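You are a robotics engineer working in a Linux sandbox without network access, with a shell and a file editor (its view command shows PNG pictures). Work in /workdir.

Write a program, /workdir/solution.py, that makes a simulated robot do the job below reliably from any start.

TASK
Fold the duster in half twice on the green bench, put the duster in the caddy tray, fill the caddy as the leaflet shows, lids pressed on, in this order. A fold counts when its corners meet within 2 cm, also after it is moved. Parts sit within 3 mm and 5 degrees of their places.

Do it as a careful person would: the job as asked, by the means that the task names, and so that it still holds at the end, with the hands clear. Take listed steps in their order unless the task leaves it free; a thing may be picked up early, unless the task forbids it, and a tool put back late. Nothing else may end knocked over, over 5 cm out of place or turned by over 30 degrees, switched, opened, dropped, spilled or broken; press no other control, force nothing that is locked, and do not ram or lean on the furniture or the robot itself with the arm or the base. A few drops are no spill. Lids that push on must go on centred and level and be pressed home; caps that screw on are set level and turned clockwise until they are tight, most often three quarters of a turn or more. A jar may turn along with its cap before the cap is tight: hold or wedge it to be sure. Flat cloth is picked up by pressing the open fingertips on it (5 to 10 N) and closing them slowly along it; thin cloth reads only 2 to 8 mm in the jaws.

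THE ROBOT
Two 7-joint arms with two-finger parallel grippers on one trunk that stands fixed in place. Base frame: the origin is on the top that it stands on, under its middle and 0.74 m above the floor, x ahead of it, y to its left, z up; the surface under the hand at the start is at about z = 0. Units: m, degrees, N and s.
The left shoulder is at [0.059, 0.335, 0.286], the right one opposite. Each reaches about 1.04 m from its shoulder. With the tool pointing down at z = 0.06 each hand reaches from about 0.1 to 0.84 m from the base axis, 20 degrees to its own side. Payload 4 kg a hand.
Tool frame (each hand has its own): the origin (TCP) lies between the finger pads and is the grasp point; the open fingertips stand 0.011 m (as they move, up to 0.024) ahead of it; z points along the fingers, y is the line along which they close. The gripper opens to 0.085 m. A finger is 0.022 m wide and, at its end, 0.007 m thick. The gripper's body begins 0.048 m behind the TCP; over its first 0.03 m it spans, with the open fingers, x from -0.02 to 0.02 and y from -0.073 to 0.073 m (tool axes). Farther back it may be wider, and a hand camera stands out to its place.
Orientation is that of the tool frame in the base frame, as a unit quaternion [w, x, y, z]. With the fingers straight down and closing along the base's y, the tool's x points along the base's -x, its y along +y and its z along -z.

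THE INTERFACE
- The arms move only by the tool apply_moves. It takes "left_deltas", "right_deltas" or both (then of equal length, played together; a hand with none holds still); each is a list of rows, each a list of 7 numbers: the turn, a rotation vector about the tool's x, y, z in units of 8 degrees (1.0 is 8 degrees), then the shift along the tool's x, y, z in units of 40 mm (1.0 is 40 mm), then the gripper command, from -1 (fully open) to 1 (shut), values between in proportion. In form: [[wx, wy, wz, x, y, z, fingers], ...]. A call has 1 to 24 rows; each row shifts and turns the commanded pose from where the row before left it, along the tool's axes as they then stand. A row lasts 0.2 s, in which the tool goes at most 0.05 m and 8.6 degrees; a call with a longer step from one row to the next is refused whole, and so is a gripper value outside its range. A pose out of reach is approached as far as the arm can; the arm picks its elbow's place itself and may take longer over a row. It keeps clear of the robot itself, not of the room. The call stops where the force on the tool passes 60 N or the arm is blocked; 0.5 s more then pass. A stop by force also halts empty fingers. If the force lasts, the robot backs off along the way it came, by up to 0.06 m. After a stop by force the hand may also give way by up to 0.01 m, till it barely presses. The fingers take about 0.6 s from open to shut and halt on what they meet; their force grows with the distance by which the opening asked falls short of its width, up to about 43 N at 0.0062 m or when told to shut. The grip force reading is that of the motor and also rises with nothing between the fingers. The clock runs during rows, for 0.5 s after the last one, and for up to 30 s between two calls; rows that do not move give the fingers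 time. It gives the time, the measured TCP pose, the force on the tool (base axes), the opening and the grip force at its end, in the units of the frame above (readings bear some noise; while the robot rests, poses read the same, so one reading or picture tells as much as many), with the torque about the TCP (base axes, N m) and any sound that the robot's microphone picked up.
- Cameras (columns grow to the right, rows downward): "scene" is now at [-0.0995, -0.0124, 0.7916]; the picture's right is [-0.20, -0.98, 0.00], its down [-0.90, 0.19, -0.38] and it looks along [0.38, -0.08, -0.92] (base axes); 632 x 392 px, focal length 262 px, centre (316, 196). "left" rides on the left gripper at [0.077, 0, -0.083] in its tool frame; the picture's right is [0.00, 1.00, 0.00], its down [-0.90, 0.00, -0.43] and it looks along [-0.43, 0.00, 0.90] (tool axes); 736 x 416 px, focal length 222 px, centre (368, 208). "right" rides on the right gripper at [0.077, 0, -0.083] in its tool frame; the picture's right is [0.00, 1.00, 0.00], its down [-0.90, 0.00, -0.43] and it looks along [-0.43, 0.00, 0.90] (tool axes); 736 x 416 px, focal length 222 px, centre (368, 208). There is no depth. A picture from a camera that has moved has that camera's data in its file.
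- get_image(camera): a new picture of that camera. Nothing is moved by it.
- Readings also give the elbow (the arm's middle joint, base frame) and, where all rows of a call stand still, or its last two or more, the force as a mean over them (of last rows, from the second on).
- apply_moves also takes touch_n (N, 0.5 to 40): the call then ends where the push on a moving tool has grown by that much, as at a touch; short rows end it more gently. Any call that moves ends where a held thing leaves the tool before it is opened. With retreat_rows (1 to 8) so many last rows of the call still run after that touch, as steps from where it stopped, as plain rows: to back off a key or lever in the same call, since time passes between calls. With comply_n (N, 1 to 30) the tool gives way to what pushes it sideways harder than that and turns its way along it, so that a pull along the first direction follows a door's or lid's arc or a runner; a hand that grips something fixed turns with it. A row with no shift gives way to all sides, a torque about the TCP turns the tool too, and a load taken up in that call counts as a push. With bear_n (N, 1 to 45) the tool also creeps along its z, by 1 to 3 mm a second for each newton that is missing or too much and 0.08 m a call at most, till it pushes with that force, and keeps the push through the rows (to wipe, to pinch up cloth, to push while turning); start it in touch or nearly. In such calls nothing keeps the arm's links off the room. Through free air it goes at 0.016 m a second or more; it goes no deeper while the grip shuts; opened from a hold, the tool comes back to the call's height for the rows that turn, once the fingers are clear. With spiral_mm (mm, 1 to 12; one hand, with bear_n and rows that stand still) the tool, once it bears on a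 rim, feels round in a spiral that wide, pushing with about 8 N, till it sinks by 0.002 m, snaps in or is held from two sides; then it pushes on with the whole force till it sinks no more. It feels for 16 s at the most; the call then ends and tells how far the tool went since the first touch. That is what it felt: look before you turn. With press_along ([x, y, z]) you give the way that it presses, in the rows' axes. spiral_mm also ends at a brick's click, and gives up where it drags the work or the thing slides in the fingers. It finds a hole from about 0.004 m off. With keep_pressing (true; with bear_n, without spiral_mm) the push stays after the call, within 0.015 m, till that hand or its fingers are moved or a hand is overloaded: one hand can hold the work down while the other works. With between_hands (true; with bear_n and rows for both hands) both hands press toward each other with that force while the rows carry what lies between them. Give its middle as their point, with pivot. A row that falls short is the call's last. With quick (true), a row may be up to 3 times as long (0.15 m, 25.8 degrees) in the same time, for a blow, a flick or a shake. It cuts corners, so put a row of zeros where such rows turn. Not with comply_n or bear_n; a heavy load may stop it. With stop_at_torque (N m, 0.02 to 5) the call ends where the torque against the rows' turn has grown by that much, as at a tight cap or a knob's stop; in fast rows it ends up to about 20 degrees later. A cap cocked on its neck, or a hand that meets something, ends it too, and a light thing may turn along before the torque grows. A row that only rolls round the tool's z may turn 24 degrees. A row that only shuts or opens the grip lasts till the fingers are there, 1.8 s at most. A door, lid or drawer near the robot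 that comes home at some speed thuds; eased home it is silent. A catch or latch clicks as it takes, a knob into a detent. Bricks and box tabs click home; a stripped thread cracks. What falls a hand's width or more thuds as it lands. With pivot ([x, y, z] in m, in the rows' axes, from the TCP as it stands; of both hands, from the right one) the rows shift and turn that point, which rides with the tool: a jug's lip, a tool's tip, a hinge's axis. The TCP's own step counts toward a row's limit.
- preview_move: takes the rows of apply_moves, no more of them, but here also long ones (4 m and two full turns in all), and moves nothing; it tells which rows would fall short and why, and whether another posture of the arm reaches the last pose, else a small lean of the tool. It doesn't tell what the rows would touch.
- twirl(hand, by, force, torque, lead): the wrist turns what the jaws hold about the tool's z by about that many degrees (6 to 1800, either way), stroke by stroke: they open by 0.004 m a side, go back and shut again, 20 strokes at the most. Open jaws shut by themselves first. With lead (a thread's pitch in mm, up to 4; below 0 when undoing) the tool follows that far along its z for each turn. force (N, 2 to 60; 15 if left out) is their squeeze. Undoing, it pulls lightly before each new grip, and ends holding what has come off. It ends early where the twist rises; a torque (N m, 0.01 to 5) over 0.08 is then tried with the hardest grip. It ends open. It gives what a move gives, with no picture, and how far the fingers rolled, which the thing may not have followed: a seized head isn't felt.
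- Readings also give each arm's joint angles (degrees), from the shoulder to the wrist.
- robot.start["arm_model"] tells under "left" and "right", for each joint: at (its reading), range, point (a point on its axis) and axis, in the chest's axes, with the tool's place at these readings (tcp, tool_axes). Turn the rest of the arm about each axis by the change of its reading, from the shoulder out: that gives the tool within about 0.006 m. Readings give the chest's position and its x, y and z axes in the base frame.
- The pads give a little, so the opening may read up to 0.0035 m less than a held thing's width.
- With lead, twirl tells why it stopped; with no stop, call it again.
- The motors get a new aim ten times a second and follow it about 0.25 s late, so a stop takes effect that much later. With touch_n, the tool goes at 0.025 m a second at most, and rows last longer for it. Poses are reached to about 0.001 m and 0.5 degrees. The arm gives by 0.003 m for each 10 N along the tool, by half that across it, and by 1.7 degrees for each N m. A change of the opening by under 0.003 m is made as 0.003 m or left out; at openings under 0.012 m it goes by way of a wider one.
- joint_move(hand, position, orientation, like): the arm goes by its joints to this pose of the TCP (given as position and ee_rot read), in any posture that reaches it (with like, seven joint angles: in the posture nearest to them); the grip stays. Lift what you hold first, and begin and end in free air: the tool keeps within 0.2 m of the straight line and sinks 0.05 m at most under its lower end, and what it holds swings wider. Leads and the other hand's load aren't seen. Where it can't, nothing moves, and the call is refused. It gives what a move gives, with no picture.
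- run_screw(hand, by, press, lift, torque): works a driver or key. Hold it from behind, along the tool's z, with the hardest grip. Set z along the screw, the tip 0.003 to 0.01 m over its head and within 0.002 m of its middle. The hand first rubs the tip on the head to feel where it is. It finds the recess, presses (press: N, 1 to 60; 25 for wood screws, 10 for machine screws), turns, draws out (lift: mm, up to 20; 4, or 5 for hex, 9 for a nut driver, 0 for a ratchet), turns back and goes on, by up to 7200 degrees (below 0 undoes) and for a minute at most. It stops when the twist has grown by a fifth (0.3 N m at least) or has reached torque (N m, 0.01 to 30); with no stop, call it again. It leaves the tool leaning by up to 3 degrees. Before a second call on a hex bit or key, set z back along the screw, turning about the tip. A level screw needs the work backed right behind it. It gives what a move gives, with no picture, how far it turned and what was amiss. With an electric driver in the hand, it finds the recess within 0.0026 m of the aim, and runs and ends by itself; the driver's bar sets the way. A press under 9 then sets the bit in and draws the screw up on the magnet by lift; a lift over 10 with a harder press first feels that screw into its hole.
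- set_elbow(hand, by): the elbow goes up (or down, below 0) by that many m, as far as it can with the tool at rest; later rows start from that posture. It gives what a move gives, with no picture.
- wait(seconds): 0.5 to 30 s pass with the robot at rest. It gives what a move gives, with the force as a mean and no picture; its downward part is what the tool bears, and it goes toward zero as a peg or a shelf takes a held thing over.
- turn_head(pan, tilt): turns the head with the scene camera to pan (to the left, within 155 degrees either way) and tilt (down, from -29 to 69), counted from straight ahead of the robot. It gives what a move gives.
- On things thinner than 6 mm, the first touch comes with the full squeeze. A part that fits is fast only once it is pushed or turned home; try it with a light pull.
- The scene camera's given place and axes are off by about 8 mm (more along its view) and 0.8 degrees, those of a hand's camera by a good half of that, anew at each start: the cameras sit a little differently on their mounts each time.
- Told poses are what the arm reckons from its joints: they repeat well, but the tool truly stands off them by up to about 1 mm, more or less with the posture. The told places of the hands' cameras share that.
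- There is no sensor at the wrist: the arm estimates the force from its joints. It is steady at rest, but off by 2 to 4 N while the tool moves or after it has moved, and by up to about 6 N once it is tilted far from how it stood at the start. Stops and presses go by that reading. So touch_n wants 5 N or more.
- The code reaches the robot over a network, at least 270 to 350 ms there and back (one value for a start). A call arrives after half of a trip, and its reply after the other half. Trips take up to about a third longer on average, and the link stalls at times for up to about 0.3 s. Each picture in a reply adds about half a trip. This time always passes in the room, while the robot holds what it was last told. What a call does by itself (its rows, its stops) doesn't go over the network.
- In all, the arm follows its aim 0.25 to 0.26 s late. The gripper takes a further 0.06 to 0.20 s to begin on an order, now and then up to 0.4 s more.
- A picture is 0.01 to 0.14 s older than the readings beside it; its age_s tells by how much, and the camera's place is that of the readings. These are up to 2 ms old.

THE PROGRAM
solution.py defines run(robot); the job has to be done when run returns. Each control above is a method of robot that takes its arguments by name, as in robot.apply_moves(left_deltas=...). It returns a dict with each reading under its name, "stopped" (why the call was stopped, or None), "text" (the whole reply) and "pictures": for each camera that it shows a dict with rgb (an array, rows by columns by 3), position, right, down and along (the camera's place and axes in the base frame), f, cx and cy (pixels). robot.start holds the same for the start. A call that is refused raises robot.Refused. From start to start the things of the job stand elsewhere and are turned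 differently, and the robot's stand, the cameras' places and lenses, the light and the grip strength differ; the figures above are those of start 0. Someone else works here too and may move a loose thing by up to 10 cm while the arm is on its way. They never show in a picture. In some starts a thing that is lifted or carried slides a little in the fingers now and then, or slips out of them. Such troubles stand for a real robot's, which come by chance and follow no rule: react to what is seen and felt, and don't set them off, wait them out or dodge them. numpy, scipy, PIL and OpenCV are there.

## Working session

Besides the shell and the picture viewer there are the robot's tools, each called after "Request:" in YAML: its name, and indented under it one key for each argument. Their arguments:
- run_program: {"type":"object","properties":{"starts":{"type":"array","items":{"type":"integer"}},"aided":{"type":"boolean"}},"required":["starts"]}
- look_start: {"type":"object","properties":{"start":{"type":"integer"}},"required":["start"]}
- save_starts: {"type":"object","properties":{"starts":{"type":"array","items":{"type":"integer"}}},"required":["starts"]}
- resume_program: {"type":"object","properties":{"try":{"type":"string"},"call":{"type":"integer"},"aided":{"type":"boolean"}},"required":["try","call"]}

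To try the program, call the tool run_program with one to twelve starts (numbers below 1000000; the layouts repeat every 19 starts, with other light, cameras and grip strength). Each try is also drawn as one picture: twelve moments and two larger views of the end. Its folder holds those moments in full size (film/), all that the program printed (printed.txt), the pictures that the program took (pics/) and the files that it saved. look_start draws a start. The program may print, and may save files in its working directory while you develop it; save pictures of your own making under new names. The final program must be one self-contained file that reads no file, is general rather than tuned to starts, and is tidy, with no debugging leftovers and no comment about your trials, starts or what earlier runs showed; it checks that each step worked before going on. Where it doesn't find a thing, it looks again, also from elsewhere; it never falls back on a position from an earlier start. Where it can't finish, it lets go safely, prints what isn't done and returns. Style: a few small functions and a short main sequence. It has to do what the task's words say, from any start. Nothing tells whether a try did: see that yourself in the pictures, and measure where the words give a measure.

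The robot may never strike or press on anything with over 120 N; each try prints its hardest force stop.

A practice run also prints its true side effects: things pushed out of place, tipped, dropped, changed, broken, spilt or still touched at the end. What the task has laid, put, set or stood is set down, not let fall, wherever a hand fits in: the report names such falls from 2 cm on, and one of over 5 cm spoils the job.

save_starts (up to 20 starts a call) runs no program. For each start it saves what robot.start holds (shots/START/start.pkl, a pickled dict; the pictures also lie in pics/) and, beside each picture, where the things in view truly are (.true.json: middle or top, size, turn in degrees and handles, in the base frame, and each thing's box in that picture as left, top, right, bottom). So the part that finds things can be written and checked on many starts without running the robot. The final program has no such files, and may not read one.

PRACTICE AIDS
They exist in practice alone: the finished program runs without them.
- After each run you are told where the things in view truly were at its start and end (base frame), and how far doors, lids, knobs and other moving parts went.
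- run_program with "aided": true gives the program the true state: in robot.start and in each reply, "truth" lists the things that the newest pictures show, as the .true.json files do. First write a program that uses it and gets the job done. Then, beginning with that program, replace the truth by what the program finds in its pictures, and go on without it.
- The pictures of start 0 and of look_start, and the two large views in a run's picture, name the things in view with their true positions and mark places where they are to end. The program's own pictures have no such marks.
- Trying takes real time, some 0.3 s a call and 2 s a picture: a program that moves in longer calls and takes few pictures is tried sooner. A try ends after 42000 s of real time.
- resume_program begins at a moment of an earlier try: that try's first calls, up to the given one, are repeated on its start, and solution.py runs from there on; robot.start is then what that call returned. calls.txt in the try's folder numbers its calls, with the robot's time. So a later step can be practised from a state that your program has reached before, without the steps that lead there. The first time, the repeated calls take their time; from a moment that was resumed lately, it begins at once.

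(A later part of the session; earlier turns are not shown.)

View /workdir/v/a.png

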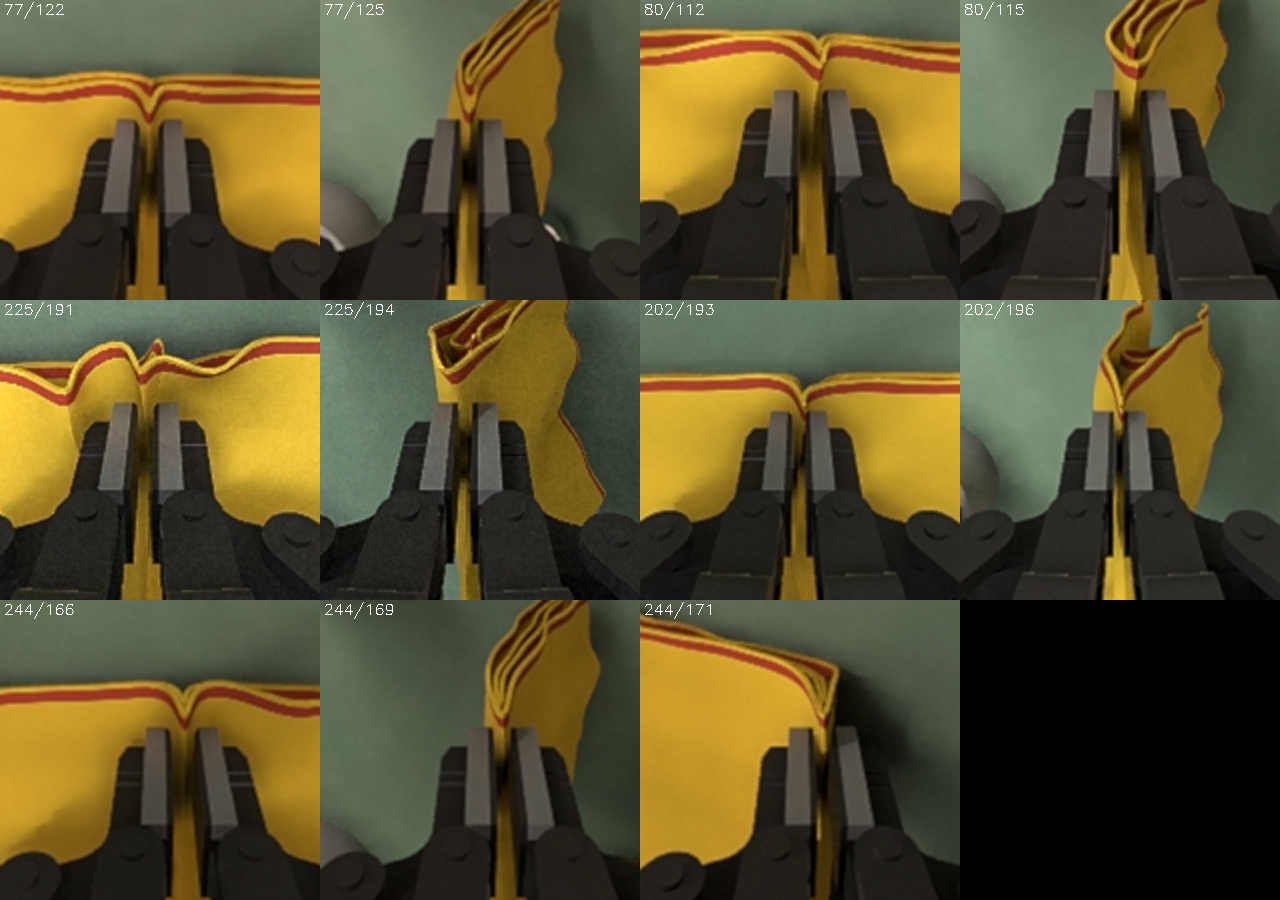

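```bash
cd /workdir && python3 - <<'E'
import sys; sys.path.insert(0,'dev')
from ed import sub
sub('80_cloth',
'''        hem = np.max([border(self.any_hem, inset) for inset in np.arange(-0.003, 0.009, 0.001)], axis=0)
        return (abs(norm(edge[1] - edge[0]) - SIDE) < 0.012 and np.abs(angle_between(sides, along) - 90).max() < 7
                and border(self.mask, 0.008).min() > 0.5 > border(self.mask, -0.008).max() and np.mean(hem > 0.2) > 0.92)
''','''        hem = np.max([border(self.any_hem, inset) for inset in np.arange(-0.003, 0.009, 0.001)], axis=0)
        shading = self.at(self.light, edge[0] + steps * (edge[1] - edge[0]) + np.arange(0.012, 0.11, 0.002)[:, None, None] * inward)
        return (abs(norm(edge[1] - edge[0]) - SIDE) < 0.012 and np.abs(angle_between(sides, along) - 90).max() < 7
                and border(self.mask, 0.008).min() > 0.5 > border(self.mask, -0.008).max() and np.mean(hem > 0.2) > 0.92
                and np.median(np.abs(shading[3:] - shading[:-3]).max(axis=0)) < 0.14)
''',
'''        """The ends of the line for the first fold, if the far half of the duster lies flat; else None."""
        edge, sides = self.quad[2:], unit(self.quad[[1, 0]] - self.quad[2:])
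        return edge + SIDE / 2 * sides if self.flat_from(edge, sides) else None
''','''        """The ends of the line for the first fold, if one half of the duster lies flat; else None."""
        for edge, other in (self.quad[[[2, 3], [1, 0]]], self.quad[[[1, 0], [2, 3]]]):
            if self.flat_from(edge, unit(other - edge)):
                return edge + SIDE / 2 * unit(other - edge)
        return None
''')
E
cd dev; python3 t_next.py 034 | cut -c1-250
cat > exp17.py <<'E'
import os
S=int(os.getcwd().split('start')[-1].split('_')[0]) if 'start' in os.getcwd() else 0
VAR=dict(zip([190,191,193,194,195,196,197,198,199,200,201,203],
  [dict(o=o,tent=t,extra=e,order=k) for o,t,e,k in [(.06,1,2,'BAC'),(.06,1,2,'CAB'),(.06,1,2,'BCA'),(.06,1,1,'CBA'),(.06,0,2,'BAC'),(.06,0,2,'CAB'),(.06,0,1,'BCA'),(.075,1,2,'CBA'),(.075,1,2,'BAC'),(.075,0,2,'CAB'),(.075,0,2,'BCA'),(.075,0,1,'CBA')]])).get(S,dict(o=.06,tent=1,extra=0,order='BAC'))
def trail_of(k,L):
    return dict(A=[(0.19,L+.022,17),(0.18,L-.001,17),(0.125,L-.023,17),(0.095,L-.047,25),(0.04,0.04,35),(0,0.013,35)],
                B=[(0.19,L+.022,17),(0.188,L+.005,17),(0.125,L-.012,17),(0.095,L-.028,25),(0.04,0.05,35),(0,0.013,35)],
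                C=[(0.19,L+.022,30),(0.188,L+.005,30),(0.125,L-.015,35),(0.095,L-.035,40),(0.04,0.04,48),(0,0.016,48)])[k]
def halving2(rig,tips,end,angle,k,L):
    middle, line, back = tips.mean(axis=0), tips[0] - tips[1], heading(angle + 90)
    start, close, turned = end + 0.19 * back, norm(line) < 0.135, norm(line) * heading(angle)
    path = [(middle, 0, line, 0), (middle, 0.05, line, 0), ((middle + start) / 2, 0.17, line, 8),
            (start, 0.17, norm(line) * unit(line + turned), 17), *((end + left * back, height, turned, tilt) for left, height, tilt in trail_of(k,L))]
    grips, *moves = holding(rig, [abreast(*place, close, tilt) for *place, tilt in path], square=True)
    d=VAR['o']/2
    return grips, moves[:4], moves[4:], stepped(moves[-1], -d * back, 0.02 * Z - d * back, 0.06 * Z)
def fold_again(rig, view):
    ends = (view.quad + np.roll(view.quad, -1, axis=0))[np.argsort(view.size)[2:]] / 2
    ends, end = ends[np.argsort(ends @ view.folds().sum(axis=0))], beside(rig, (rig.room.board[0, 3] + 0.39) / 2, 0.31)
    tips=ends + np.outer([-0.025, 0.012], unit(ends[0] - ends[1])); o=VAR['o']; L=.143-(o-.04)/2
    plans={}
    for k in VAR['order']:
        with suppress(NoRoom): plans[k]=halving2(rig,tips,end,88,k,L)
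    log('VAR',VAR,list(plans))
    grips, up, down, off = next(iter(plans.values()))
    come_down(rig, view, grips, up + down + off, o)
    if VAR['tent']:
        rig.glide({"left": [shifted(rig.tool("left"), 0.04 * Z)]}, 0.08)
        shut_on(rig,['right'],on_top(rig,['right'],7))
        for mover, height in (("right", 0.03), ("right", 0.003), ("left", 0.005)):
            rig.glide({mover: [shifted(grips[mover], height * Z) @ pose(Z*(fingertip(0)-fingertip(o))*(mover=='left'))]}, 0.05)
        shut_on(rig,['left'],on_top(rig,['left'],5))
    else: shut_on(rig,list(HANDS),on_top(rig,HANDS,6))
    cnote(rig,'pinched',HANDS)
    for i,(k,(g,u,down,off)) in enumerate(plans.items()):
        carry(rig,u if i==0 else [{h:shifted(down[0][h],.07*heading(-2)) for h in HANDS},down[0]])
        cnote(rig,'hung '+k,HANDS); carry(rig,down,.08); cnote(rig,'laid '+k,HANDS)
    release(rig,off); EX['n']=99
    return end + 0.06 * heading(170)
EX={'n':0,'extra':0}
_advance=advance
def advance(rig,view,stuck,fussy):
    EX['n']+=1
    if EX['n']>8: raise SystemExit
    if view.layers is None and view.area>.7*SIDE**2 and EX['extra']<VAR['extra']:
        EX['extra']+=1; q=view.quad[[2,3,1,0] if EX['extra']==1 else [1,0,2,3]]
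        return spread(rig,view,*[Corner(q[i],unit([q[1-i]-q[i],q[i+2]-q[i]]),True) for i in (0,1)])
    return _advance(rig,view,stuck,False)
def fill_caddy(rig): pass
_run=run
def run(robot):
    with suppress(SystemExit): _run(robot)
E
cd ..; dev/build.sh dev/notes.py dev/exp17.py; sed -n 1,60p dev/t_dry.py | cut -c1-220
```

```text
202 33:d 47:s21-@96 72:S27+@9 97:S27-@3 124:S25-@8 150:F 174:L2 207:d 222:d 254:d 269:d 283:d 298:d 327:S24+@9 
206 29:d 43:s15-@95 70:S29+@94 94:F 118:s16-@134 146:S27-@6 175:S27-@3 201:fS26-@13 216:fS29+@83 248:F 274:s15+@142 289:s15+@116 315:d 330:d 
208 30:d 45:s14-@94 72:d 87:s22-@92 114:S23+@-3 140:S25+@4 166:s25-@3 181:fs26-@15 196:fs27-@2 222:S25-@11 249:s28-@96 274:S24-@13 301:s28-@94 325:S27-@2 
221 35:d 49:s21-@96 76:S24+@-3 102:s24-@101 129:fS23-@10 156:S20+@96 181:F 205:F 229:L2 262:L4 281:d 
225 30:d 45:s14-@95 72:S29+@87 96:S26+@5 122:F 146:F 172:L2 205:L4 225:d 
227 29:d 44:s16-@92 71:S29+@95 96:F 120:F 146:L2 179:L4 198:d 
240 33:d 48:s21-@96 74:s26+@88 100:S25+@5 126:s25-@95 153:F 177:s13+@136 192:s13+@138 216:d 232:d 247:d 278:d 294:d 309:s17+@100 
244 32:d 47:s14-@101 73:S29+@70 98:F 123:F 147:L2 180:L4 199:d 
246 30:d 44:s17-@94 73:d 88:d 105:d 120:d 135:s15-@118 163:S25-@10 189:S25+@1 215:F 240:F 264:L2 305:d 320:d 
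259 35:d 50:s20-@96 77:s19+@-4 104:S29-@90 129:fS29+@104 154:fs27-@92 179:fS26-@4 206:S28-@89 231:F 256:F 280:s15-@137 308:s19+@102 334:s23-@4 350:d 
263 29:d 44:s15-@103 69:F 93:L2 126:L4 145:d 
265 33:d 47:d 62:d 77:d 104:s17-@92 131:s23+@98 157:S23-@8 184:S29+@88 208:s26-@90 233:fS25-@6 259:s26-@95 284:fS25-@7 311:F 337:fS25-@7 
DUPLICATES ['fold_again', 'advance', 'fill_caddy', 'run']
import os,sys,time; sys.path.insert(0,'/workdir/dev')
from off import *; from truth_tab import truth
import cv2
for s in map(int,sys.argv[1:]):
    ns=load_src('/workdir/dev/notes.py','/workdir/dev/why.py'); globals().update({k:v for k,v in ns.items() if k[:2]!='__'})
    f=Fake(ns,s); f.truth=None; T=truth(s); c=level([t for t in T if t['name']=='care caddy'][0]['centre']); L=[t for t in T if t['name']=='caddy leaflet'][0]['centre'][1]-c[1]
    rig=Rig(f); f.rig=rig; rig.folded=False; rig.room=Room(pose(c),pose(c),(L-.225,L+.225)); cy=c[1]
    W=lambda h:max(rig.state[h+'_grip_width'],.004); rig.width=W
    def rect(x,y,a,b,ang=5): return np.array([x,cy+y,.002])+np.array([[a,b,0],[-a,b,0],[-a,-b,0],[a,-b,0]])/2@turn(Z,ang).T
    d=[t for t in T if t['name']=='duster'][0]['centre']; S={'poly':rect(d[0],d[1]-cy,.09,.16,20)}
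    def look(rig,h):
        tool=rig.tool(h); cam=tool@pose(CAMERA,np.transpose([[0,1,0],unit([-.9,0,-.43]),unit([-.43,0,.9])]))
        p=Picture(np.zeros((416,736,3),np.float32)+np.float32([.5,.58,.5]),cam,222,np.array([367.5,207.5]),np.pad(np.ones((412,732),np.uint8),2)); Q=S['poly']; m=Q.mean(0)
        for ins,col in ((0,(1.15,.92,.25)),(.002,(.85,.27,.2)),(.007,(1.15,.92,.25))):
            R=Q+unit(m-Q)*ins+(ins>.005)*S.get('closed',0*X)*.008; R=np.concatenate([np.linspace(a,b,30) for a,b in zip(R,np.roll(R,1,0))]); R=R[(R-cam[:3,3])@cam[:3,2]>.02]
            cv2.fillPoly(p.rgb,[(p.project(R)*8).astype(np.int32)],col,8,3)
        for piece in hand_hulls(W(h)): cv2.fillConvexPoly(p.free,cv2.convexHull(p.project(apply(tool,piece)).clip(-9000,9000).astype(np.int32)),0)
        return p
    ns['look']=look
    rig.glide({h:[pose(level(rig.tool(h)[:3,3],.24),downward())] for h in HANDS}); rig.travel('left',pose(c+[-.02,.5,.2],downward(0,-15)))
    stand_back(rig,-.3); [view(rig,'left',p) for p in SURVEY['left']]; m=np.array([.39,cy+.5,0]); rig.travel('left',pose(m+[0,-.06,.25],downward(200,-15)))
    out=[]; ns['log']=lambda *a:out.append(a[-1] if len(a)>1 else a[0][4:]) if a[0][:3]=='ACT' else print('WHY',out[-2:],*[np.round(x,3) if isinstance(x,(float,np.ndarray)) else x for x in a]) if os.environ.get('WHY') an
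    def case(name,poly,closed=0*X,stuck=False,flat=True,reset=False):
        S.update(poly=poly,closed=closed); t=f.t; out.append('| '+name)
        try:
            V=overview(rig,poly.mean(0))
            if reset: V.__dict__['layers']=None
            if not flat: V.middle_line=lambda:None
            advance(rig,V,2*stuck if stuck else int(reset),True)
        except Trouble as e: out.append('!'+str(e))
        out.append(f'{f.t-t:.0f}s')
    L2=rect(.383,min(.4,.243-cy)+.042,.288,.144,45); L4=rect((c[0]+.39)/2-.06,.315,.144,.144,88)
    case('hang',rect(d[0],d[1]-cy,.12,.16,20),stuck=True)
    case('near',rect(.5,.43,.24,.18,8)); case('far',rect(.43,.455,.288,.288),flat=False,closed=-X)
    case('f1far',rect(.535,.46,.288,.288)); case('f1',rect(.43,.445,.288,.288))
    case('r2',L2,heading(-45),reset=True); case('f2',L2,heading(-45))
    case('r4',L4,1.4*heading(-47),reset=True); case('h4',L4,1.4*heading(-47),reset=True,stuck=True); case('stow',L4,1.4*heading(-47))
    case('tray',rect(c[0],.079,.144,.144,0)+.02*Z,reset=True); case('kite',rect(.42,.42,.16,.16,45),1.4*X,reset=True)
    print(s,c[:2].round(2),*out)
```

```bash
cd /workdir && sed -i "s#if not flat: V.middle_line=lambda:None#if not flat: V.__dict__['middle_line']=None#; s#ns=load_src('/workdir/dev/notes.py','/workdir/dev/why.py')#ns=load_src('/workdir/dev/notes.py','/workdir/dev/why.py',*os.environ.get('EXTRA','').split())#; s#^        S.update(poly=poly,closed=closed)#        if os.environ.get('ONLY') and name not in os.environ['ONLY'].split(): return\n        if 'EX' in ns: ns['EX']['n']=0\n        S.update(poly=poly,closed=closed)#" dev/t_dry.py && sed -i "s/log('VAR',VAR,list(plans))/log('ACT',''.join(plans)+str(VAR))/" dev/exp17.py && EXTRA=/workdir/dev/exp17.py ONLY="f2" dev/dry.sh "0 1 3" "4 5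 6" && dev/build.sh dev/notes.py dev/exp17.py
```

```text
0 [ 0.42 -0.11] | f2 BA{'o': 0.06, 'tent': 1, 'extra': 0, 'order': 'BAC'} 68s
1 [ 0.36 -0.16] | f2 BAC{'o': 0.06, 'tent': 1, 'extra': 0, 'order': 'BAC'} 78s
3 [ 0.36 -0.16] | f2 BA{'o': 0.06, 'tent': 1, 'extra': 0, 'order': 'BAC'} 71s
4 [ 0.42 -0.16] | f2 BA{'o': 0.06, 'tent': 1, 'extra': 0, 'order': 'BAC'} 68s
5 [ 0.42 -0.21] | f2 BA{'o': 0.06, 'tent': 1, 'extra': 0, 'order': 'BAC'} 68s
6 [ 0.42 -0.21] | f2 BA{'o': 0.06, 'tent': 1, 'extra': 0, 'order': 'BAC'} 80s
DUPLICATES ['fold_again', 'advance', 'fill_caddy', 'run']
```

```bash
cd /workdir && sed -i 's/C=\[(0.19,L+.022,30),(0.188,L+.005,30),(0.125,L-.015,35),(0.095,L-.035,40),(0.04,0.04,48),(0,0.016,48)\]/C=[(0.19,L+.022,17),(0.188,L+.005,17),(0.125,L-.014,27),(0.095,L-.035,35),(0.04,0.04,48),(0,0.016,50)]/' dev/exp17.py && EXTRA=/workdir/dev/exp17.py ONLY="f2" dev/dry.sh "0 1 3" "4 5 6" && dev/build.sh dev/notes.py dev/exp17.py
```

```text
0 [ 0.42 -0.11] | f2 BA{'o': 0.06, 'tent': 1, 'extra': 0, 'order': 'BAC'} 68s
1 [ 0.36 -0.16] | f2 BAC{'o': 0.06, 'tent': 1, 'extra': 0, 'order': 'BAC'} 78s
3 [ 0.36 -0.16] | f2 BA{'o': 0.06, 'tent': 1, 'extra': 0, 'order': 'BAC'} 71s
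4 [ 0.42 -0.16] | f2 BA{'o': 0.06, 'tent': 1, 'extra': 0, 'order': 'BAC'} 68s
5 [ 0.42 -0.21] | f2 BA{'o': 0.06, 'tent': 1, 'extra': 0, 'order': 'BAC'} 68s
6 [ 0.42 -0.21] | f2 BA{'o': 0.06, 'tent': 1, 'extra': 0, 'order': 'BAC'} 80s
DUPLICATES ['fold_again', 'advance', 'fill_caddy', 'run']
```

```bash
cd /workdir && sed -i 's/C=\[(0.19,L+.022,17).*\])\[k\]/C=[(0.19,L+.022,17),(0.188,L+.004,17),(0.15,L-.004,17),(0.115,L-.03,25),(0.06,0.035,35),(0.03,0.015,35),(0,0.013,35)])[k]/' dev/exp17.py && EXTRA=/workdir/dev/exp17.py ONLY="f2" dev/dry.sh "0 1" "4 5" && dev/build.sh dev/notes.py dev/exp17.py
```

```text
0 [ 0.42 -0.11] | f2 BAC{'o': 0.06, 'tent': 1, 'extra': 0, 'order': 'BAC'} 77s
1 [ 0.36 -0.16] | f2 BAC{'o': 0.06, 'tent': 1, 'extra': 0, 'order': 'BAC'} 78s
4 [ 0.42 -0.16] | f2 BAC{'o': 0.06, 'tent': 1, 'extra': 0, 'order': 'BAC'} 78s
5 [ 0.42 -0.21] | f2 BAC{'o': 0.06, 'tent': 1, 'extra': 0, 'order': 'BAC'} 78s
DUPLICATES ['fold_again', 'advance', 'fill_caddy', 'run']
```

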